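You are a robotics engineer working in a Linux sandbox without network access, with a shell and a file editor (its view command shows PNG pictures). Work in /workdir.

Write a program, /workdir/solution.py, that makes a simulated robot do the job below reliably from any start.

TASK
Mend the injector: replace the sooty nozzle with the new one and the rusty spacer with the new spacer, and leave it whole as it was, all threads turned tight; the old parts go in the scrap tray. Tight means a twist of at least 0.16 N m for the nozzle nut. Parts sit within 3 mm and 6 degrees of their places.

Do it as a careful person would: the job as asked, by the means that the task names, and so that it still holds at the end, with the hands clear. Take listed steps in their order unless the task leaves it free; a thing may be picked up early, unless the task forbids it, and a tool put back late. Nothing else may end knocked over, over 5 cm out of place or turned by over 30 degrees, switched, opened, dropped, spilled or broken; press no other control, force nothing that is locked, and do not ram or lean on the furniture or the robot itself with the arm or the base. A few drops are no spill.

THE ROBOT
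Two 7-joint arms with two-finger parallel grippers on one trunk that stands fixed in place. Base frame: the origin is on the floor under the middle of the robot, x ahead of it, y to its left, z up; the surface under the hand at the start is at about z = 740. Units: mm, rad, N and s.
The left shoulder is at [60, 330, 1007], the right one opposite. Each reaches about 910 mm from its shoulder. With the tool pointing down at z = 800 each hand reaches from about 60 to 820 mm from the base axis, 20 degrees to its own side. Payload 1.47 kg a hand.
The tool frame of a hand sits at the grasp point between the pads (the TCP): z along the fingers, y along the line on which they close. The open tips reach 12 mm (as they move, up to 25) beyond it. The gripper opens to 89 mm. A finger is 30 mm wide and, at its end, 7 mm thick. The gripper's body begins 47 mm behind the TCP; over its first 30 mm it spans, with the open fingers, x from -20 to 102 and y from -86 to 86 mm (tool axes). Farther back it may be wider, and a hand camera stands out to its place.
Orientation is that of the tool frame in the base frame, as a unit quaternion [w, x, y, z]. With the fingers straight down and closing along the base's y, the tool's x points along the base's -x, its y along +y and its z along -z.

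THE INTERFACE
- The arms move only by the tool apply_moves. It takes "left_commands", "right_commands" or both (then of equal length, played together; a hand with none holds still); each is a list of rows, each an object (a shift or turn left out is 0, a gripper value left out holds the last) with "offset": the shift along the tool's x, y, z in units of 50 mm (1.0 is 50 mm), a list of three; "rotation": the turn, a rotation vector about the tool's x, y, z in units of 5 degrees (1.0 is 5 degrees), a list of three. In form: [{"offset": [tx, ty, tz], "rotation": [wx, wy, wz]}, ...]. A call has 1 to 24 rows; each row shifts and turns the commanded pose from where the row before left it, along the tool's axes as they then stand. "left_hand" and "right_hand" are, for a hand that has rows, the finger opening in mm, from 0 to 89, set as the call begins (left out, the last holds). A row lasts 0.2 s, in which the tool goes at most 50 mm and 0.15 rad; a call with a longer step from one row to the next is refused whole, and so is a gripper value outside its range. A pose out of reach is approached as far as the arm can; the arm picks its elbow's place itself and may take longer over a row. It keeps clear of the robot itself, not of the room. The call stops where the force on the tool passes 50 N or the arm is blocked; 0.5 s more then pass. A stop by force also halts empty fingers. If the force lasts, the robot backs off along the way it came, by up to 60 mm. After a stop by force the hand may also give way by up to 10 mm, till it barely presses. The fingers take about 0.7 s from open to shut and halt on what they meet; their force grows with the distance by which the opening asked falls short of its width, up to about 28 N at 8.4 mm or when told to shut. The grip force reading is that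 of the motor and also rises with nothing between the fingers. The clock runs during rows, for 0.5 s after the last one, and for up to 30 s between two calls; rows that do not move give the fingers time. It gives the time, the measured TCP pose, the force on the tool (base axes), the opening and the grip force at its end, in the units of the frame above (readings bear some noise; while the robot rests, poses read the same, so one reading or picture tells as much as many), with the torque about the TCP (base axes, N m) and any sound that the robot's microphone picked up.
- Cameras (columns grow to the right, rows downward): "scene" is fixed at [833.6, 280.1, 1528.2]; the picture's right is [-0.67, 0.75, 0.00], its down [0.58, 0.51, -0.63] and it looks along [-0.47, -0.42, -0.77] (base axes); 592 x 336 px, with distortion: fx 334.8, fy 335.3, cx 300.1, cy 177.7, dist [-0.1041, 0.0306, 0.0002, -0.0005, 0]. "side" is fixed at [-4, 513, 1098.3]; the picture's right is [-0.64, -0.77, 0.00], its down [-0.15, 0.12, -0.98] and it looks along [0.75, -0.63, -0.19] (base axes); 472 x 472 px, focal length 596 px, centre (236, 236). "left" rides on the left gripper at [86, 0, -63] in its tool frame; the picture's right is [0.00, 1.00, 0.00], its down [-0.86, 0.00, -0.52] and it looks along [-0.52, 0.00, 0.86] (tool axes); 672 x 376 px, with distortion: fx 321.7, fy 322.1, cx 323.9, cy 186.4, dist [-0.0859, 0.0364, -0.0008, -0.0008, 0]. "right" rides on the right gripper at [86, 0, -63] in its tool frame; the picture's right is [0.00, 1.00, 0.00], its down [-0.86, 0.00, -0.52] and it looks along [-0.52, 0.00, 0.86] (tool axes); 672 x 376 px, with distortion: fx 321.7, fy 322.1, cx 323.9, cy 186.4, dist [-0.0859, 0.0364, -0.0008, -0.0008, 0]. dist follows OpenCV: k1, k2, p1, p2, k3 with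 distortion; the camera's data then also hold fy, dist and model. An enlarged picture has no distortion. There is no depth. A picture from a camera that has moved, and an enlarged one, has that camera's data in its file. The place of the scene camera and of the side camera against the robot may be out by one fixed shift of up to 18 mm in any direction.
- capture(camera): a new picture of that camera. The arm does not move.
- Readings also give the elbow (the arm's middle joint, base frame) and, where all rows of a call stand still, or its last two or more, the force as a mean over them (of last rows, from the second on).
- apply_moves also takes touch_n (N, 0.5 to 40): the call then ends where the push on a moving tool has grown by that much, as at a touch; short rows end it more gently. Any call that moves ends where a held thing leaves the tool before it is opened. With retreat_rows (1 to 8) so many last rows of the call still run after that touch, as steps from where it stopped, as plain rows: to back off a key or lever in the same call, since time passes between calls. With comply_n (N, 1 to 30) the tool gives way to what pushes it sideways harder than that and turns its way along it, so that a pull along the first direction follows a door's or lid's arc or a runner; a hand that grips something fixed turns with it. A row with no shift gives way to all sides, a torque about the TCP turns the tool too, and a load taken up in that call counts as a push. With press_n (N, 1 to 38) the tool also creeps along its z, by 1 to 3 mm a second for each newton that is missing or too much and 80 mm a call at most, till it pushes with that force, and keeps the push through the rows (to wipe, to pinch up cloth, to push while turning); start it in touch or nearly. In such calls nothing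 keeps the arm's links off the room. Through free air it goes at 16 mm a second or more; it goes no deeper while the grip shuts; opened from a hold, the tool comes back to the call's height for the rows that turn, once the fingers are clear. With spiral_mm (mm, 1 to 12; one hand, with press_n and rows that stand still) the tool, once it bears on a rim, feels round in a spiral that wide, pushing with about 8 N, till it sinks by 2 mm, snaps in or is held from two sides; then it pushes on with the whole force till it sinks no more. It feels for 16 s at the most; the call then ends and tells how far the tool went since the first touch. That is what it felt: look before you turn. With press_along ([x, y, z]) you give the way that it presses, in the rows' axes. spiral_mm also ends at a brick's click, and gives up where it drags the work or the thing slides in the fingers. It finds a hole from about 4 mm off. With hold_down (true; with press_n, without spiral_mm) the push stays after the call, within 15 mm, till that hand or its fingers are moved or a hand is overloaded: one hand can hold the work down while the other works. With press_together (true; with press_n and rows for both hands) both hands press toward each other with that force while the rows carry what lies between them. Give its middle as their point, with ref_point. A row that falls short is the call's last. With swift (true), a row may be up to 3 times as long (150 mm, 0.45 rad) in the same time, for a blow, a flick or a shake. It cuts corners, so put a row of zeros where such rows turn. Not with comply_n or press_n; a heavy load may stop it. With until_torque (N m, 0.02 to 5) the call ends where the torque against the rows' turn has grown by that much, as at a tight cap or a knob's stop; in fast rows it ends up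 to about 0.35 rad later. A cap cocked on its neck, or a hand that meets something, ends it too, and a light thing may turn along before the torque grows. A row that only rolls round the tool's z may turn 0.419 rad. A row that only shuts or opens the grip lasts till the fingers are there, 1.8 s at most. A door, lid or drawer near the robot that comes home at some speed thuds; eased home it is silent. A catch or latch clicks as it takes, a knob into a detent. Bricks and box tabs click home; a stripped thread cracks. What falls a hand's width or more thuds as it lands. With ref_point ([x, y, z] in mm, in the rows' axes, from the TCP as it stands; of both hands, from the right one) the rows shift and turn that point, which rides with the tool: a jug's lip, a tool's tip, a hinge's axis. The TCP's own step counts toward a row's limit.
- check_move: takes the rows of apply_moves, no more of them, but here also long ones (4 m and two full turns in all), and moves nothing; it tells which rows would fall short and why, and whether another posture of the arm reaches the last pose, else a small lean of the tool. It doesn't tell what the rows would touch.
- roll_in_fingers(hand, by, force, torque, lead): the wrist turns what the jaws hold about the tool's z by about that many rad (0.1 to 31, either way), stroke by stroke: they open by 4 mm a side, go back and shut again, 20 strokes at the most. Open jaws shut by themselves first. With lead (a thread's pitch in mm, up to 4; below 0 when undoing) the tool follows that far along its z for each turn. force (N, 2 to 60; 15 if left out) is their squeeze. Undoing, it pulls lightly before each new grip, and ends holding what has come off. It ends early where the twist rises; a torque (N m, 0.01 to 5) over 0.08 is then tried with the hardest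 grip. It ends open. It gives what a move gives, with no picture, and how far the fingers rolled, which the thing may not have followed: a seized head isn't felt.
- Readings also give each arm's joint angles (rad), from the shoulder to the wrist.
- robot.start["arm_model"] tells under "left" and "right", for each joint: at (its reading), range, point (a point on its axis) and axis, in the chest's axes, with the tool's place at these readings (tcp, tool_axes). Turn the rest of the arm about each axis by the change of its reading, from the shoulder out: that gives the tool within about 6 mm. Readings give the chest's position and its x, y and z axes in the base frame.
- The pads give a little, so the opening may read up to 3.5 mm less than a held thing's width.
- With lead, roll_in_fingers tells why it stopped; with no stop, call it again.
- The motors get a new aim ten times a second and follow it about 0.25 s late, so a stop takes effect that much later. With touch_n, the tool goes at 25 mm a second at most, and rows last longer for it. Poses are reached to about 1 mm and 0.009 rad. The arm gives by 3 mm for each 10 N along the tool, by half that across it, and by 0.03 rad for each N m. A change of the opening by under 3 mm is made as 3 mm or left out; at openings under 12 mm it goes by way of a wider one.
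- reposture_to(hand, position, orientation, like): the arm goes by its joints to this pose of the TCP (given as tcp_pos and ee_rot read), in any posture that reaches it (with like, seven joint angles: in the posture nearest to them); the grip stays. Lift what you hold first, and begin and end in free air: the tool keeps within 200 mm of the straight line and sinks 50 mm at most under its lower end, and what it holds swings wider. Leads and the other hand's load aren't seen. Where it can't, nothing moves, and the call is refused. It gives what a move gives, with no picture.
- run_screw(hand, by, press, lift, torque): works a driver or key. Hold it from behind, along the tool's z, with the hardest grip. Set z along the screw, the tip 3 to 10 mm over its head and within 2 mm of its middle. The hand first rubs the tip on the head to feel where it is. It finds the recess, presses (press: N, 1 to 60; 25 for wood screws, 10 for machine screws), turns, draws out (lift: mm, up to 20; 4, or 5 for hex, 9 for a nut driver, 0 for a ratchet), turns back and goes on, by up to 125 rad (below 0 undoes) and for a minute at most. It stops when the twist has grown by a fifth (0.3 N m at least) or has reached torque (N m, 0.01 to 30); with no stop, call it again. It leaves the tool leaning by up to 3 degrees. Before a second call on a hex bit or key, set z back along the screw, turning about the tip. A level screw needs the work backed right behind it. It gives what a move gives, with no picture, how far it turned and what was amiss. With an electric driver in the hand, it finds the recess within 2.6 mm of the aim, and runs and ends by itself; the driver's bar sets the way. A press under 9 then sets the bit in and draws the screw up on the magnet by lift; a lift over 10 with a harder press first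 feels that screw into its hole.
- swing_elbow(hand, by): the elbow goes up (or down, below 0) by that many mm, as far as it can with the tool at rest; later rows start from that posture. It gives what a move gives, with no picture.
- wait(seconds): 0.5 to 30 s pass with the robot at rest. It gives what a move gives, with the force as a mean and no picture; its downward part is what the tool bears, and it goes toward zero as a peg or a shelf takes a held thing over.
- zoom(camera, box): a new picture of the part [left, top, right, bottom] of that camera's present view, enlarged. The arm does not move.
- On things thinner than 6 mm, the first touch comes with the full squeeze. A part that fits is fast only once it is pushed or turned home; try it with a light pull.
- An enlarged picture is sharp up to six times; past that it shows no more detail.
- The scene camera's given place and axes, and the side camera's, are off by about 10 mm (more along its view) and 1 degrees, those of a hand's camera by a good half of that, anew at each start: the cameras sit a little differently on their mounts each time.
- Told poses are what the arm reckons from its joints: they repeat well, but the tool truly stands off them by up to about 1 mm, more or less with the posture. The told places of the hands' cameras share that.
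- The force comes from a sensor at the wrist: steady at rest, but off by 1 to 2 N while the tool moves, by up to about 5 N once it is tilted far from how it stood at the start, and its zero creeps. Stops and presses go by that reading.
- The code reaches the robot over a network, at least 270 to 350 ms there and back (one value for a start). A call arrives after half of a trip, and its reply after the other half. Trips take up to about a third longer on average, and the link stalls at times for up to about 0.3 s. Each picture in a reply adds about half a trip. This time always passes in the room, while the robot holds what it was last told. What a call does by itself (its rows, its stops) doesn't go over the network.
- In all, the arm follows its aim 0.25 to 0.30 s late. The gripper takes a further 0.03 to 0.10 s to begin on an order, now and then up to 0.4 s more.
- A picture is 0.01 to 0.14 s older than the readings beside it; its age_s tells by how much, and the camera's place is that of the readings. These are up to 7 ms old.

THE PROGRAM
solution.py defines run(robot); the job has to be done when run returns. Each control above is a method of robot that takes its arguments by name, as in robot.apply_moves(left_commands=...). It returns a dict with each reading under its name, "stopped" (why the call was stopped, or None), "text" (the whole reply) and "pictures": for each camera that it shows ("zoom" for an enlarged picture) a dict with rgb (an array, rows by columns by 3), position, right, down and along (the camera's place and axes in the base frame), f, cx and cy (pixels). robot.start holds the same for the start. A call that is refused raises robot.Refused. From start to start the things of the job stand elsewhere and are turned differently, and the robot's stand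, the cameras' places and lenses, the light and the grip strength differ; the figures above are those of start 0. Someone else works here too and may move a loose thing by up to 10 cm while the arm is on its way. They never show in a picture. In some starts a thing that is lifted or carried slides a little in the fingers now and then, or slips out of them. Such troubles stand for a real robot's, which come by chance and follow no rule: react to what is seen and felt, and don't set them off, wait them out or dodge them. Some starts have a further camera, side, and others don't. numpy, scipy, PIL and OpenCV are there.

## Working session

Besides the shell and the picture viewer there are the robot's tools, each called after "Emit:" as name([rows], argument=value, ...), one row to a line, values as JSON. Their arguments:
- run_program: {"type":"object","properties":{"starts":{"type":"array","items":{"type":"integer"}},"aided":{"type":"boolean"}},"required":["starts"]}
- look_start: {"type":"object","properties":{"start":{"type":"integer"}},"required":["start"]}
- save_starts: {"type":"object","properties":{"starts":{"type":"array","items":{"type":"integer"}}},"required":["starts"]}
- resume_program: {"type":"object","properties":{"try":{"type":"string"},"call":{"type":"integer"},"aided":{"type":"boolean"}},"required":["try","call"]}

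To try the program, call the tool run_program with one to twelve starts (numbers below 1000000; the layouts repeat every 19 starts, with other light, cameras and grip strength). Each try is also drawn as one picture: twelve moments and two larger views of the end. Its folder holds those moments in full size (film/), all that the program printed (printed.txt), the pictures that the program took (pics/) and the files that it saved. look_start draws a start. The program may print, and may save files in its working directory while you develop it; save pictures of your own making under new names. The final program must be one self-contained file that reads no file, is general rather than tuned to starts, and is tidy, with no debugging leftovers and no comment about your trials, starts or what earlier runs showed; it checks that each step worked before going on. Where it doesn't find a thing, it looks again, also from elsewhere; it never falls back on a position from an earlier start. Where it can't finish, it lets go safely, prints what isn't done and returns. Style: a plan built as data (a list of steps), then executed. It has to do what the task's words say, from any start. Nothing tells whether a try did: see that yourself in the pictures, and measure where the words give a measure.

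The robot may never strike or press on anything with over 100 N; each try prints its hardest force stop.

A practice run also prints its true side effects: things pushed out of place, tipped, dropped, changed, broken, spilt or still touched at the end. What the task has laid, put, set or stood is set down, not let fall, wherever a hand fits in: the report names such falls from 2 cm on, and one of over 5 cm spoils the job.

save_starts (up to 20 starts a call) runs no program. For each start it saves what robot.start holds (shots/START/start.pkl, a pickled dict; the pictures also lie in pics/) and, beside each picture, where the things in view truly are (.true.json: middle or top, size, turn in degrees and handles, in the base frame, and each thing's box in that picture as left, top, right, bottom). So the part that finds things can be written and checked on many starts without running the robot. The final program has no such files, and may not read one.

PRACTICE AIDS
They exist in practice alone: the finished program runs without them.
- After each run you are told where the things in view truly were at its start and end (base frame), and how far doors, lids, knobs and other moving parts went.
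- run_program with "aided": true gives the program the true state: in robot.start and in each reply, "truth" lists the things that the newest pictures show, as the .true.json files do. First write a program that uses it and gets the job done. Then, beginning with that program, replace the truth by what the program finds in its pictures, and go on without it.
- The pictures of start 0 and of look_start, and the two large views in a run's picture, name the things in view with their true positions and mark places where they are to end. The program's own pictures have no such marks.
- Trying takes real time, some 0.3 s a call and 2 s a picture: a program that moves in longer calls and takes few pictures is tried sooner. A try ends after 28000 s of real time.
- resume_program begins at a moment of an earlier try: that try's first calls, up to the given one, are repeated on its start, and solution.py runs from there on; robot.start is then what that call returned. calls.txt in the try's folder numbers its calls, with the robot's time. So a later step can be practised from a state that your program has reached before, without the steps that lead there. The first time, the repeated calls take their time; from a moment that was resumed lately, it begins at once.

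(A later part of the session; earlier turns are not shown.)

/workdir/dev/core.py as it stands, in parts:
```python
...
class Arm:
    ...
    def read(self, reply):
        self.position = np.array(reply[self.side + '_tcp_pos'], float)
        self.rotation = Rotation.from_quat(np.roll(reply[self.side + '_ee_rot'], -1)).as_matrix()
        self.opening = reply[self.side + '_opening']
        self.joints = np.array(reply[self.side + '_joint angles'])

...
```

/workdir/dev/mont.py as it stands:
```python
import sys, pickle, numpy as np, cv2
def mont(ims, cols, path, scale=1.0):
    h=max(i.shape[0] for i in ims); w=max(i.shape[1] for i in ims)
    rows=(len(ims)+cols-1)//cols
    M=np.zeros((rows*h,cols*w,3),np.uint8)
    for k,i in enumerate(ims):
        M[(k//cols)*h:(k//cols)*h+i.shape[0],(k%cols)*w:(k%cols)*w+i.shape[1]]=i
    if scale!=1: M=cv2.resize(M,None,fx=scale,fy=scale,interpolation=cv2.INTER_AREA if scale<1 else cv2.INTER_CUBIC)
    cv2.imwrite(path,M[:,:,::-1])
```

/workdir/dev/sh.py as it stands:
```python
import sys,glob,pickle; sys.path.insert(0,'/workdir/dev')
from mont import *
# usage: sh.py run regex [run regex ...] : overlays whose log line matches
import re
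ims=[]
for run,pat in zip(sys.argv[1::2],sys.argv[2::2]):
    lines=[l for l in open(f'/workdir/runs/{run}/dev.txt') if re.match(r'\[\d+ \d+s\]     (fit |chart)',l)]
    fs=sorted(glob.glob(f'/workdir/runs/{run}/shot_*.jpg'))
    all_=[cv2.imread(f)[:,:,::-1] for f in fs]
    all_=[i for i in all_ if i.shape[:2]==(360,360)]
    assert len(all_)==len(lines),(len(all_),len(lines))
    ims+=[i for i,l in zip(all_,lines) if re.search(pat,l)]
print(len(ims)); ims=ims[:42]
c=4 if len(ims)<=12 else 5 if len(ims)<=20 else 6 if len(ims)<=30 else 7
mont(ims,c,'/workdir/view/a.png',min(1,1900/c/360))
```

Emit:
run_program(starts=[7,0,8,10,11,12], aided=true)

```text
start 7: the program ran to its end; ended at 891 s after 328 calls; force stops 0; side effects: none; picture: runs/016_start7/film.png
truly, at the start (base frame, mm): new spacer middle [664.0, -119.0, 746.0], turned 46.0 degrees; new nozzle middle [512.0, -139.0, 767.0], turned 64.0 degrees; nozzle nut middle [575.0, -30.0, 849.0], turned -90.0 degrees; sooty nozzle middle [575.0, -30.0, 874.0], turned -90.0 degrees; scrap tray top [605.0, -250.0, 744.0], turned -90.0 degrees
truly, at the end (base frame, mm): new spacer middle [575.0, -30.0, 841.0], turned 56.0 degrees; new nozzle middle [575.0, -29.0, 874.0], turned -174.0 degrees; nozzle nut middle [575.0, -30.0, 849.0], turned 100.0 degrees; sooty nozzle middle [638.0, -248.0, 771.0], turned -120.0 degrees; rusty spacer middle [574.0, -249.0, 750.0], turned -120.0 degrees; scrap tray top [605.0, -250.0, 744.0], turned -90.0 degrees; scrap tray middle [605.0, -250.0, 755.0], turned -90.0 degrees; exhaust rocker middle [499.0, 396.0, 747.0], turned 2.0 degrees; exhaust rocker middle [501.0, 325.0, 747.0], turned -6.0 degrees; spacer spring middle [480.0, 465.0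, 750.0], turned -90.0 degrees
The injector is mended and the old parts are in the scrap tray.

start 0: the program ran to its end; ended at 839 s after 307 calls; force stops 0; side effects: none; picture: runs/016_start0/film.png
truly, at the start (base frame, mm): new spacer middle [579.0, -68.0, 746.0], turned 162.0 degrees; new nozzle middle [449.0, 122.0, 767.0], turned -9.0 degrees; nozzle nut middle [475.0, -30.0, 849.0], turned -90.0 degrees; sooty nozzle middle [475.0, -30.0, 874.0], turned -90.0 degrees; scrap tray top [505.0, -250.0, 744.0], turned -90.0 degrees; scrap tray middle [505.0, -250.0, 755.0], turned -90.0 degrees
truly, at the end (base frame, mm): new spacer middle [475.0, -30.0, 841.0], turned -177.0 degrees; new nozzle middle [475.0, -29.0, 874.0], turned -23.0 degrees; nozzle nut middle [475.0, -30.0, 849.0], turned 82.0 degrees; sooty nozzle middle [538.0, -250.0, 771.0], turned -126.0 degrees; rusty spacer middle [474.0, -249.0, 750.0], turned -127.0 degrees; scrap tray top [505.0, -250.0, 744.0], turned -90.0 degrees; scrap tray middle [505.0, -250.0, 755.0], turned -90.0 degrees; exhaust rocker middle [399.0, 396.0, 747.0], turned 2.0 degrees; exhaust rocker middle [401.0, 325.0, 747.0], turned -6.0 degrees; spacer spring middle [380.0, 465.0, 750.0], turned -90.0 degrees; shaft pedestal middle [511.0, 331.0, 749.0], turned -96.0 degrees; end collar middle [380.0, 540.0, 744.0], turned -90.0 degrees; exhaust rocker middle [514.0, 416.0, 747.0], turned 7.0 degrees
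The injector is mended and the old parts are in the scrap tray.

start 8: the program ran to its end; ended at 856 s after 327 calls; force stops 0; side effects: none; picture: runs/016_start8/film.png
truly, at the start (base frame, mm): new spacer middle [480.0, -9.0, 746.0], turned -74.0 degrees; new nozzle middle [506.0, 87.0, 767.0], turned -59.0 degrees; nozzle nut middle [575.0, -30.0, 849.0], turned -90.0 degrees; sooty nozzle middle [575.0, -30.0, 874.0], turned -90.0 degrees; scrap tray top [605.0, -250.0, 744.0], turned -90.0 degrees; exhaust rocker middle [501.0, 325.0, 747.0], turned -6.0 degrees
truly, at the end (base frame, mm): new spacer middle [575.0, -30.0, 841.0], turned 154.0 degrees; new nozzle middle [575.0, -30.0, 874.0], turned -118.0 degrees; nozzle nut middle [575.0, -30.0, 849.0], turned -79.0 degrees; sooty nozzle middle [638.0, -249.0, 771.0], turned -125.0 degrees; rusty spacer middle [573.0, -249.0, 750.0], turned -121.0 degrees; scrap tray top [605.0, -250.0, 744.0], turned -90.0 degrees; scrap tray middle [605.0, -250.0, 755.0], turned -90.0 degrees; exhaust rocker middle [499.0, 396.0, 747.0], turned 2.0 degrees; exhaust rocker middle [501.0, 325.0, 747.0], turned -6.0 degrees; spacer spring middle [480.0, 465.0, 750.0], turned -90.0 degrees
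The injector is mended and the old parts are in the scrap tray.

start 10: the program ran to its end; ended at 875 s after 319 calls; force stops 0; side effects: none; picture: runs/016_start10/film.png
truly, at the start (base frame, mm): new spacer middle [407.0, 95.0, 746.0], turned 26.0 degrees; new nozzle middle [457.0, 171.0, 767.0], turned 46.0 degrees; nozzle nut middle [375.0, -30.0, 849.0], turned -90.0 degrees; sooty nozzle middle [375.0, -30.0, 874.0], turned -90.0 degrees; scrap tray top [405.0, -250.0, 744.0], turned -90.0 degrees; shaft pedestal middle [411.0, 331.0, 749.0], turned -96.0 degrees; scrap tray middle [405.0, -250.0, 755.0], turned -90.0 degrees; shaft nut middle [500.0, 340.0, 747.0], turned 90.0 degrees; exhaust rocker middle [301.0, 325.0, 747.0], turned -6.0 degrees; leaflet middle [668.0, -15.0, 873.0], turned -71.0 degrees; exhaust rocker middle [414.0, 416.0, 747.0], turned 7.0 degrees; exhaust rocker middle [299.0, 396.0, 747.0], turned 2.0 degrees
truly, at the end (base frame, mm): new spacer middle [375.0, -30.0, 841.0], turned 29.0 degrees; new nozzle middle [375.0, -30.0, 874.0], turned 38.0 degrees; nozzle nut middle [375.0, -30.0, 849.0], turned 116.0 degrees; sooty nozzle middle [438.0, -249.0, 771.0], turned -134.0 degrees; rusty spacer middle [373.0, -250.0, 750.0], turned -136.0 degrees; scrap tray top [405.0, -250.0, 744.0], turned -90.0 degrees; exhaust rocker middle [299.0, 396.0, 747.0], turned 2.0 degrees; exhaust rocker middle [301.0, 325.0, 747.0], turned -6.0 degrees; scrap tray middle [405.0, -250.0, 755.0], turned -90.0 degrees; shaft pedestal middle [411.0, 331.0, 749.0], turned -96.0 degrees; exhaust rocker middle [414.0, 416.0, 747.0], turned 7.0 degrees; shaft nut middle [500.0, 340.0, 747.0], turned 90.0 degrees
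The injector is mended and the old parts are in the scrap tray.

start 11: the program ran to its end; ended at 902 s after 338 calls; force stops 0; side effects: none; picture: runs/016_start11/film.png
truly, at the start (base frame, mm): new spacer middle [487.0, -6.0, 746.0], turned -171.0 degrees; new nozzle middle [369.0, 189.0, 767.0], turned 143.0 degrees; nozzle nut middle [375.0, -30.0, 849.0], turned -90.0 degrees; sooty nozzle middle [375.0, -30.0, 874.0], turned -90.0 degrees; scrap tray top [405.0, -250.0, 744.0], turned -90.0 degrees; scrap tray middle [405.0, -250.0, 755.0], turned -90.0 degrees; shaft pedestal middle [411.0, 331.0, 749.0], turned -96.0 degrees; exhaust rocker middle [301.0, 325.0, 747.0], turned -6.0 degrees; shaft nut middle [500.0, 340.0, 747.0], turned 90.0 degrees; exhaust rocker middle [299.0, 396.0, 747.0], turned 2.0 degrees
truly, at the end (base frame, mm): new spacer middle [375.0, -30.0, 841.0], turned -165.0 degrees; new nozzle middle [375.0, -30.0, 874.0], turned 127.0 degrees; nozzle nut middle [375.0, -30.0, 849.0], turned -88.0 degrees; sooty nozzle middle [437.0, -252.0, 771.0], turned -133.0 degrees; rusty spacer middle [374.0, -251.0, 750.0], turned -134.0 degrees; scrap tray top [405.0, -250.0, 744.0], turned -90.0 degrees; exhaust rocker middle [301.0, 325.0, 747.0], turned -6.0 degrees; exhaust rocker middle [299.0, 396.0, 747.0], turned 2.0 degrees; scrap tray middle [405.0, -250.0, 755.0], turned -90.0 degrees; spacer spring middle [280.0, 465.0, 750.0], turned -90.0 degrees; shaft pedestal middle [411.0, 331.0, 749.0], turned -96.0 degrees; exhaust rocker middle [414.0, 416.0, 747.0], turned 7.0 degrees; end collar middle [280.0, 540.0, 744.0], turned -90.0 degrees; shaft nut middle [500.0, 340.0, 747.0], turned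 90.0 degrees
The injector is mended and the old parts are in the scrap tray.

start 12: the program ran to its end; ended at 873 s after 315 calls; force stops 0; side effects: none; picture: runs/016_start12/film.png
truly, at the start (base frame, mm): new spacer middle [279.0, 42.0, 746.0], turned 53.0 degrees; new nozzle middle [394.0, 99.0, 767.0], turned 29.0 degrees; nozzle nut middle [375.0, -30.0, 849.0], turned -90.0 degrees; sooty nozzle middle [375.0, -30.0, 874.0], turned -90.0 degrees; scrap tray top [405.0, -250.0, 744.0], turned -90.0 degrees; shaft pedestal middle [411.0, 331.0, 749.0], turned -96.0 degrees; exhaust rocker middle [301.0, 325.0, 747.0], turned -6.0 degrees; scrap tray middle [405.0, -250.0, 755.0], turned -90.0 degrees; shaft nut middle [500.0, 340.0, 747.0], turned 90.0 degrees; exhaust rocker middle [299.0, 396.0, 747.0], turned 2.0 degrees
truly, at the end (base frame, mm): new spacer middle [375.0, -30.0, 841.0], turned 3.0 degrees; new nozzle middle [375.0, -30.0, 874.0], turned 21.0 degrees; nozzle nut middle [375.0, -30.0, 849.0], turned 108.0 degrees; sooty nozzle middle [437.0, -251.0, 771.0], turned -134.0 degrees; rusty spacer middle [374.0, -250.0, 750.0], turned -135.0 degrees; scrap tray top [405.0, -250.0, 744.0], turned -90.0 degrees; exhaust rocker middle [301.0, 325.0, 747.0], turned -6.0 degrees; exhaust rocker middle [299.0, 396.0, 747.0], turned 2.0 degrees; scrap tray middle [405.0, -250.0, 755.0], turned -90.0 degrees; spacer spring middle [280.0, 465.0, 750.0], turned -90.0 degrees; shaft pedestal middle [411.0, 331.0, 749.0], turned -96.0 degrees; exhaust rocker middle [414.0, 416.0, 747.0], turned 7.0 degrees; end collar middle [280.0, 540.0, 744.0], turned -90.0 degrees; shaft nut middle [500.0, 340.0, 747.0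], turned 90.0 degrees
The injector is mended and the old parts are in the scrap tray.
```

```bash
cd /workdir; cat > dev/dig.py <<'EOF'
import sys,glob,re,numpy as np
for d in sorted(sum((glob.glob(f'/workdir/runs/{r}_start*') for r in sys.argv[1:]),[])):
    L=open(d+'/dev.txt').read().split('\n'); t='\n'.join(L)
    elb=[float(m) for m in re.findall(r'\] +r \w+.*? elb (-?[\d.]+)',t)]
    oy=float(re.findall(r'mount \[.*?\] \[.*?\] \[ *[\d.]+ +(-?[\d.]+) *\]',t)[-1])
    ins=re.findall(r'(lowered|spiral) to .*? over seat (-?[\d.]+)',t)
    moved=[round(float(m.split()[2]),1) for m in re.findall(r'in hand: moved \[(.*?)\]',t) if abs(float(m.split()[2]))>1.2]
    low=min(float(m) for m in re.findall(r'fit (?:in hand|on injector[^\d]*) (0\.\d+)',t))
    print(d.split('/')[-1],'wall gap %.0f'%(min(elb)-(oy-334)),'ins',' '.join(('s' if a=='spiral' else '')+b for a,b in ins),'| nut',[m.split()[2] for m in re.findall(r'nut height \[(.*?)\]',t)],'| slid',moved,'| low fit',low,'| seat',[m.split()[2] for m in re.findall(r'seat error of .*? \[(.*?)\]',t)],'| rolls',len(re.findall(' roll_',t)))
EOF
python dev/dig.py 015 016; grep -h "roll_ {'by': 31" runs/016_start*/dev.txt | cut -c1-330 | tail -4; tail -3 runs/016_start0/printed.txt
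```

```text
015_start0 wall gap 1 ins -0.6 -0.4 2.0 | nut ['83.07'] | slid [-4.3, -5.7, -2.4, -4.3, 4.1, 2.0, 1.3, 1.5, 2.2, 1.8, 2.1] | low fit 0.2 | seat ['-1.13', '-0.6', '-0.3'] | rolls 5
015_start1 wall gap -6 ins 17.6 s-0.7 -0.3 1.2 | nut ['84.88'] | slid [-3.3, 2.5, 1.2, 1.4, 1.7, 1.5] | low fit 0.37 | seat ['-0.38', '0.18', '-0.65'] | rolls 6
015_start7 wall gap -5 ins  | nut [] | slid [-3.5] | low fit 0.37 | seat [] | rolls 2
015_start9 wall gap 3 ins 0.4 2.5 s-0.2 3.4 s1.9 | nut ['82.4'] | slid [-4.3, 1.4, 1.3, 1.9] | low fit 0.48 | seat ['0.42', '-0.93', '0.17'] | rolls 8
016_start0 wall gap 1 ins -0.8 -0.4 2.9 s1.9 | nut ['83.62'] | slid [-2.6, 2.6, 1.4, 1.6, 1.6] | low fit 0.49 | seat ['-0.96', '0.04', '1.26'] | rolls 5
016_start10 wall gap -6 ins 0.1 0.1 1.5 | nut ['82.84'] | slid [-4.3, 1.8, 1.2, 1.5, 1.3] | low fit 0.52 | seat ['0.62', '0.04', '-0.37'] | rolls 5
016_start11 wall gap -8 ins -0.4 -0.6 0.5 | nut ['82.87'] | slid [-3.9, 1.9, 2.0, 1.8, 1.8, 1.3] | low fit 0.4 | seat ['-0.11', '0.07', '0.18'] | rolls 5
016_start12 wall gap -7 ins -0.4 2.0 -0.6 | nut ['82.4'] | slid [-3.3, 2.0, 1.5, 1.3, 2.1, 1.9] | low fit 0.44 | seat ['-0.35', '-0.43', '-0.43'] | rolls 5
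016_start7 wall gap -5 ins 17.2 s-0.4 -0.2 0.7 | nut ['83.01'] | slid [-3.0, 1.8, 1.4, 1.5, 1.4, 1.2] | low fit 0.36 | seat ['0.26', '-0.41', '-0.17'] | rolls 5
016_start8 wall gap -8 ins 17.0 s-1.3 -0.7 0.4 | nut ['82.17'] | slid [-4.6, 2.7, 1.9, 2.5, 1.3, 1.7] | low fit 0.39 | seat ['-0.78', '-0.02', '-0.21'] | rolls 4
[297 804s]          l roll_ {'by': 31, 'lead': 1.5, 'force': 40, 'torque': 0.25} [575.1, -29.9, 865.2] F [0.3, -0.8, 0.5] o 51.7 elb 265.1 ['fingers rolled: 18.675', 'strokes: 7']
[298 842s]          l roll_ {'by': 31, 'lead': 1.5, 'force': 40, 'torque': 0.25} [575.0, -29.5, 863.9] F [0.2, -0.5, 0.3] o 51.7 elb 252.9 ['fingers rolled: 5.568', 'strokes: 4', 'stopped: the twist at the wrist rose to the torque asked for']
[296 774s]          l roll_ {'by': 31, 'lead': 1.5, 'force': 40, 'torque': 0.25} [574.8, -30.6, 865.1] F [0.1, 0.0, 0.1] o 51.6 elb 266.8 ['fingers rolled: 18.675', 'strokes: 7']
[297 812s]          l roll_ {'by': 31, 'lead': 1.5, 'force': 40, 'torque': 0.25} [574.4, -30.4, 864.5] F [-0.1, 0.3, 0.0] o 51.6 elb 253.0 ['fingers rolled: 5.585', 'strokes: 4', 'stopped: the twist at the wrist rose to the torque asked for']
The injector is mended and the old parts are in the scrap tray.
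```

Emit:
run_program(starts=[13,14,15,16,17,18], aided=true)

```text
start 13: the program ran to its end; ended at 487 s after 282 calls; force stops 0; side effects: none; picture: runs/017_start13/film.png
truly, at the start (base frame, mm): new spacer middle [516.0, 32.0, 746.0], turned -97.0 degrees; new nozzle middle [272.0, 252.0, 767.0], turned -92.0 degrees; nozzle nut middle [375.0, -30.0, 849.0], turned -90.0 degrees; sooty nozzle middle [375.0, -30.0, 874.0], turned -90.0 degrees; scrap tray top [405.0, -250.0, 744.0], turned -90.0 degrees; shaft pedestal middle [411.0, 331.0, 749.0], turned -96.0 degrees; shaft nut middle [500.0, 340.0, 747.0], turned 90.0 degrees; scrap tray middle [405.0, -250.0, 755.0], turned -90.0 degrees; exhaust rocker middle [301.0, 325.0, 747.0], turned -6.0 degrees; exhaust rocker middle [414.0, 416.0, 747.0], turned 7.0 degrees; exhaust rocker middle [299.0, 396.0, 747.0], turned 2.0 degrees; leaflet middle [731.0, 75.0, 873.0], turned -94.0 degrees; spacer spring middle [280.0, 465.0, 750.0], turned -90.0 degrees
truly, at the end (base frame, mm): new spacer middle [516.0, 32.0, 746.0], turned -97.0 degrees; new nozzle middle [272.0, 252.0, 767.0], turned -92.0 degrees; nozzle nut middle [375.0, -30.0, 849.0], turned -90.0 degrees; sooty nozzle middle [375.0, -30.0, 874.0], turned -90.0 degrees; scrap tray top [405.0, -250.0, 744.0], turned -90.0 degrees; exhaust rocker middle [299.0, 396.0, 747.0], turned 2.0 degrees; exhaust rocker middle [301.0, 325.0, 747.0], turned -6.0 degrees; scrap tray middle [405.0, -250.0, 755.0], turned -90.0 degrees; spacer spring middle [280.0, 465.0, 750.0], turned -90.0 degrees; shaft pedestal middle [411.0, 331.0, 749.0], turned -96.0 degrees; exhaust rocker middle [414.0, 416.0, 747.0], turned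 7.0 degrees; end collar middle [280.0, 540.0, 744.0], turned -90.0 degrees; shaft nut middle [500.0, 340.0, 747.0], turned 90.0 degrees
calibrate: the left camera did not see the nut well enough
calibrate: the left camera did not see the nut well enough
calibrate: the left camera did not see the nut well enough
calibrate: the left camera did not see the nut well enough
calibrate: the left camera did not see the nut well enough
calibrate: the left camera did not see the nut well enough
calibrate: the left camera did not see the nut well enough
calibrate: the left camera did not see the nut well enough
calibrate: the left camera did not see the nut well enough
calibrate: the left camera did not see the nut well enough
Not done: the left camera calibrated; the right camera calibrated; the tray and the new parts found; the nut taken off; the sooty nozzle scrapped; the rusty spacer scrapped; the new spacer fitted; the new nozzle fitted; the nut put on; the nut tightened; the sooty nozzle still in the tray; the rusty spacer still in the tray

start 14: the program ran to its end; ended at 850 s after 314 calls; force stops 0; side effects: none; picture: runs/017_start14/film.png
truly, at the start (base frame, mm): new spacer middle [522.0, -63.0, 746.0], turned 0.0 degrees; new nozzle middle [344.0, -147.0, 767.0], turned -139.0 degrees; nozzle nut middle [375.0, -30.0, 849.0], turned -90.0 degrees; sooty nozzle middle [375.0, -30.0, 874.0], turned -90.0 degrees; scrap tray top [405.0, -250.0, 744.0], turned -90.0 degrees; scrap tray middle [405.0, -250.0, 755.0], turned -90.0 degrees
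truly, at the end (base frame, mm): new spacer middle [375.0, -30.0, 841.0], turned 14.0 degrees; new nozzle middle [375.0, -30.0, 874.0], turned -13.0 degrees; nozzle nut middle [375.0, -30.0, 849.0], turned 101.0 degrees; sooty nozzle middle [438.0, -251.0, 771.0], turned -134.0 degrees; rusty spacer middle [373.0, -250.0, 750.0], turned -135.0 degrees; scrap tray top [405.0, -250.0, 744.0], turned -90.0 degrees; exhaust rocker middle [301.0, 325.0, 747.0], turned -6.0 degrees; exhaust rocker middle [299.0, 396.0, 747.0], turned 2.0 degrees; scrap tray middle [405.0, -250.0, 755.0], turned -90.0 degrees; spacer spring middle [280.0, 465.0, 750.0], turned -90.0 degrees; shaft pedestal middle [411.0, 331.0, 749.0], turned -96.0 degrees; exhaust rocker middle [414.0, 416.0, 747.0], turned 7.0 degrees; shaft nut middle [500.0, 340.0, 747.0], turned 90.0 degrees
The injector is mended and the old parts are in the scrap tray.

start 15: the program ran to its end; ended at 868 s after 321 calls; force stops 0; side effects: none; picture: runs/017_start15/film.png
truly, at the start (base frame, mm): new spacer middle [380.0, 60.0, 746.0], turned -26.0 degrees; new nozzle middle [493.0, -6.0, 767.0], turned 45.0 degrees; nozzle nut middle [375.0, -130.0, 849.0], turned -90.0 degrees; sooty nozzle middle [375.0, -130.0, 874.0], turned -90.0 degrees; scrap tray top [405.0, -350.0, 744.0], turned -90.0 degrees; scrap tray middle [405.0, -350.0, 755.0], turned -90.0 degrees; shaft pedestal middle [411.0, 231.0, 749.0], turned -96.0 degrees; exhaust rocker middle [301.0, 225.0, 747.0], turned -6.0 degrees; shaft nut middle [500.0, 240.0, 747.0], turned 90.0 degrees; exhaust rocker middle [299.0, 296.0, 747.0], turned 2.0 degrees; exhaust rocker middle [414.0, 316.0, 747.0], turned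 7.0 degrees
truly, at the end (base frame, mm): new spacer middle [375.0, -130.0, 841.0], turned -43.0 degrees; new nozzle middle [375.0, -130.0, 874.0], turned 41.0 degrees; nozzle nut middle [375.0, -130.0, 849.0], turned 98.0 degrees; sooty nozzle middle [439.0, -351.0, 771.0], turned -122.0 degrees; rusty spacer middle [374.0, -350.0, 750.0], turned -122.0 degrees; scrap tray top [405.0, -350.0, 744.0], turned -90.0 degrees; spacer spring middle [280.0, 365.0, 750.0], turned -90.0 degrees; scrap tray middle [405.0, -350.0, 755.0], turned -90.0 degrees; exhaust rocker middle [299.0, 296.0, 747.0], turned 2.0 degrees; end collar middle [280.0, 440.0, 744.0], turned -90.0 degrees; exhaust rocker middle [414.0, 316.0, 747.0], turned 7.0 degrees; exhaust rocker middle [301.0, 225.0, 747.0], turned -6.0 degrees; shaft pedestal middle [411.0, 231.0, 749.0], turned -96.0 degrees; inlet rocker middle [297.0, 585.0, 747.0], turned -5.0 degrees; shaft nut middle [500.0, 240.0, 747.0], turned 90.0 degrees; inlet rocker middle [412.0, 566.0, 747.0], turned -2.0 degrees
The injector is mended and the old parts are in the scrap tray.

start 16: the program ran to its end; ended at 977 s after 370 calls; force stops 0; side effects: none; picture: runs/017_start16/film.png
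truly, at the start (base frame, mm): new spacer middle [414.0, 50.0, 746.0], turned 43.0 degrees; new nozzle middle [536.0, -16.0, 767.0], turned -34.0 degrees; nozzle nut middle [425.0, -80.0, 849.0], turned -90.0 degrees; sooty nozzle middle [425.0, -80.0, 874.0], turned -90.0 degrees; scrap tray top [455.0, -300.0, 744.0], turned -90.0 degrees; exhaust rocker middle [351.0, 275.0, 747.0], turned -6.0 degrees; shaft pedestal middle [461.0, 281.0, 749.0], turned -96.0 degrees; exhaust rocker middle [349.0, 346.0, 747.0], turned 2.0 degrees; shaft nut middle [550.0, 290.0, 747.0], turned 90.0 degrees
truly, at the end (base frame, mm): new spacer middle [425.0, -80.0, 841.0], turned -11.0 degrees; new nozzle middle [425.0, -80.0, 874.0], turned -36.0 degrees; nozzle nut middle [425.0, -80.0, 849.0], turned -66.0 degrees; sooty nozzle middle [488.0, -300.0, 771.0], turned -125.0 degrees; rusty spacer middle [424.0, -301.0, 750.0], turned -125.0 degrees; scrap tray top [455.0, -300.0, 744.0], turned -90.0 degrees; spacer spring middle [330.0, 415.0, 750.0], turned -90.0 degrees; exhaust rocker middle [349.0, 346.0, 747.0], turned 2.0 degrees; scrap tray middle [455.0, -300.0, 755.0], turned -90.0 degrees; exhaust rocker middle [351.0, 275.0, 747.0], turned -6.0 degrees; end collar middle [330.0, 490.0, 744.0], turned -90.0 degrees; exhaust rocker middle [464.0, 366.0, 747.0], turned 7.0 degrees; shaft pedestal middle [461.0, 281.0, 749.0], turned -96.0 degrees
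fit: the new spacer slipped out of the fingers
fit: the new spacer slipped out of the fingers
The injector is mended and the old parts are in the scrap tray.

start 17: the program ran to its end; ended at 923 s after 316 calls; force stops 0; side effects: none; picture: runs/017_start17/film.png
truly, at the start (base frame, mm): new spacer middle [377.0, 210.0, 746.0], turned 77.0 degrees; new nozzle middle [298.0, 80.0, 767.0], turned -137.0 degrees; nozzle nut middle [375.0, -30.0, 849.0], turned -90.0 degrees; sooty nozzle middle [375.0, -30.0, 874.0], turned -90.0 degrees; scrap tray top [405.0, -250.0, 744.0], turned -90.0 degrees; scrap tray middle [405.0, -250.0, 755.0], turned -90.0 degrees; shaft pedestal middle [411.0, 331.0, 749.0], turned -96.0 degrees; exhaust rocker middle [301.0, 325.0, 747.0], turned -6.0 degrees; shaft nut middle [500.0, 340.0, 747.0], turned 90.0 degrees
truly, at the end (base frame, mm): new spacer middle [375.0, -30.0, 841.0], turned 61.0 degrees; new nozzle middle [375.0, -30.0, 874.0], turned 172.0 degrees; nozzle nut middle [375.0, -30.0, 849.0], turned -112.0 degrees; sooty nozzle middle [438.0, -249.0, 771.0], turned -135.0 degrees; rusty spacer middle [374.0, -250.0, 750.0], turned -135.0 degrees; scrap tray top [405.0, -250.0, 744.0], turned -90.0 degrees; exhaust rocker middle [301.0, 325.0, 747.0], turned -6.0 degrees; exhaust rocker middle [299.0, 396.0, 747.0], turned 2.0 degrees; scrap tray middle [405.0, -250.0, 755.0], turned -90.0 degrees; spacer spring middle [280.0, 465.0, 750.0], turned -90.0 degrees; shaft pedestal middle [411.0, 331.0, 749.0], turned -96.0 degrees; exhaust rocker middle [414.0, 416.0, 747.0], turned 7.0 degrees; end collar middle [280.0, 540.0, 744.0], turned -90.0 degrees; shaft nut middle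 [500.0, 340.0, 747.0], turned 90.0 degrees
The injector is mended and the old parts are in the scrap tray.

start 18: the program ran to its end; ended at 909 s after 357 calls; force stops 0; side effects: none; picture: runs/017_start18/film.png
truly, at the start (base frame, mm): new spacer middle [482.0, 267.0, 746.0], turned 21.0 degrees; new nozzle middle [373.0, -83.0, 767.0], turned 169.0 degrees; nozzle nut middle [475.0, -30.0, 849.0], turned -90.0 degrees; sooty nozzle middle [475.0, -30.0, 874.0], turned -90.0 degrees; scrap tray top [505.0, -250.0, 744.0], turned -90.0 degrees; scrap tray middle [505.0, -250.0, 755.0], turned -90.0 degrees
truly, at the end (base frame, mm): new spacer middle [475.0, -30.0, 841.0], turned 4.0 degrees; new nozzle middle [475.0, -30.0, 874.0], turned 41.0 degrees; nozzle nut middle [475.0, -30.0, 849.0], turned -85.0 degrees; sooty nozzle middle [539.0, -251.0, 771.0], turned -129.0 degrees; rusty spacer middle [475.0, -249.0, 750.0], turned -132.0 degrees; scrap tray top [505.0, -250.0, 744.0], turned -90.0 degrees; scrap tray middle [505.0, -250.0, 755.0], turned -90.0 degrees; exhaust rocker middle [399.0, 396.0, 747.0], turned 2.0 degrees; exhaust rocker middle [401.0, 325.0, 747.0], turned -6.0 degrees; spacer spring middle [380.0, 465.0, 750.0], turned -90.0 degrees; shaft pedestal middle [511.0, 331.0, 749.0], turned -96.0 degrees; end collar middle [380.0, 540.0, 744.0], turned -90.0 degrees; exhaust rocker middle [514.0, 416.0, 747.0], turned 7.0 degrees
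fit: the new spacer is no longer as it was seen
The injector is mended and the old parts are in the scrap tray.
```

```bash
cd /workdir && python dev/sh.py 017_start13 "calib|injector" | cut -c1-220 | head -50; python dev/dig.py 017 | cut -c1-250
```

```text
62Traceback (most recent call last):
  File "/workdir/dev/dig.py", line 5, in <module>
    oy=float(re.findall(r'mount \[.*?\] \[.*?\] \[ *[\d.]+ +(-?[\d.]+) *\]',t)[-1])
             ~~~~~~~~~~~~~~~~~~~~~~~~~~~~~~~~~~~~~~~~~~~~~~~~~~~~~~~~~~~~~~~~~^^^^
IndexError: list index out of range
```

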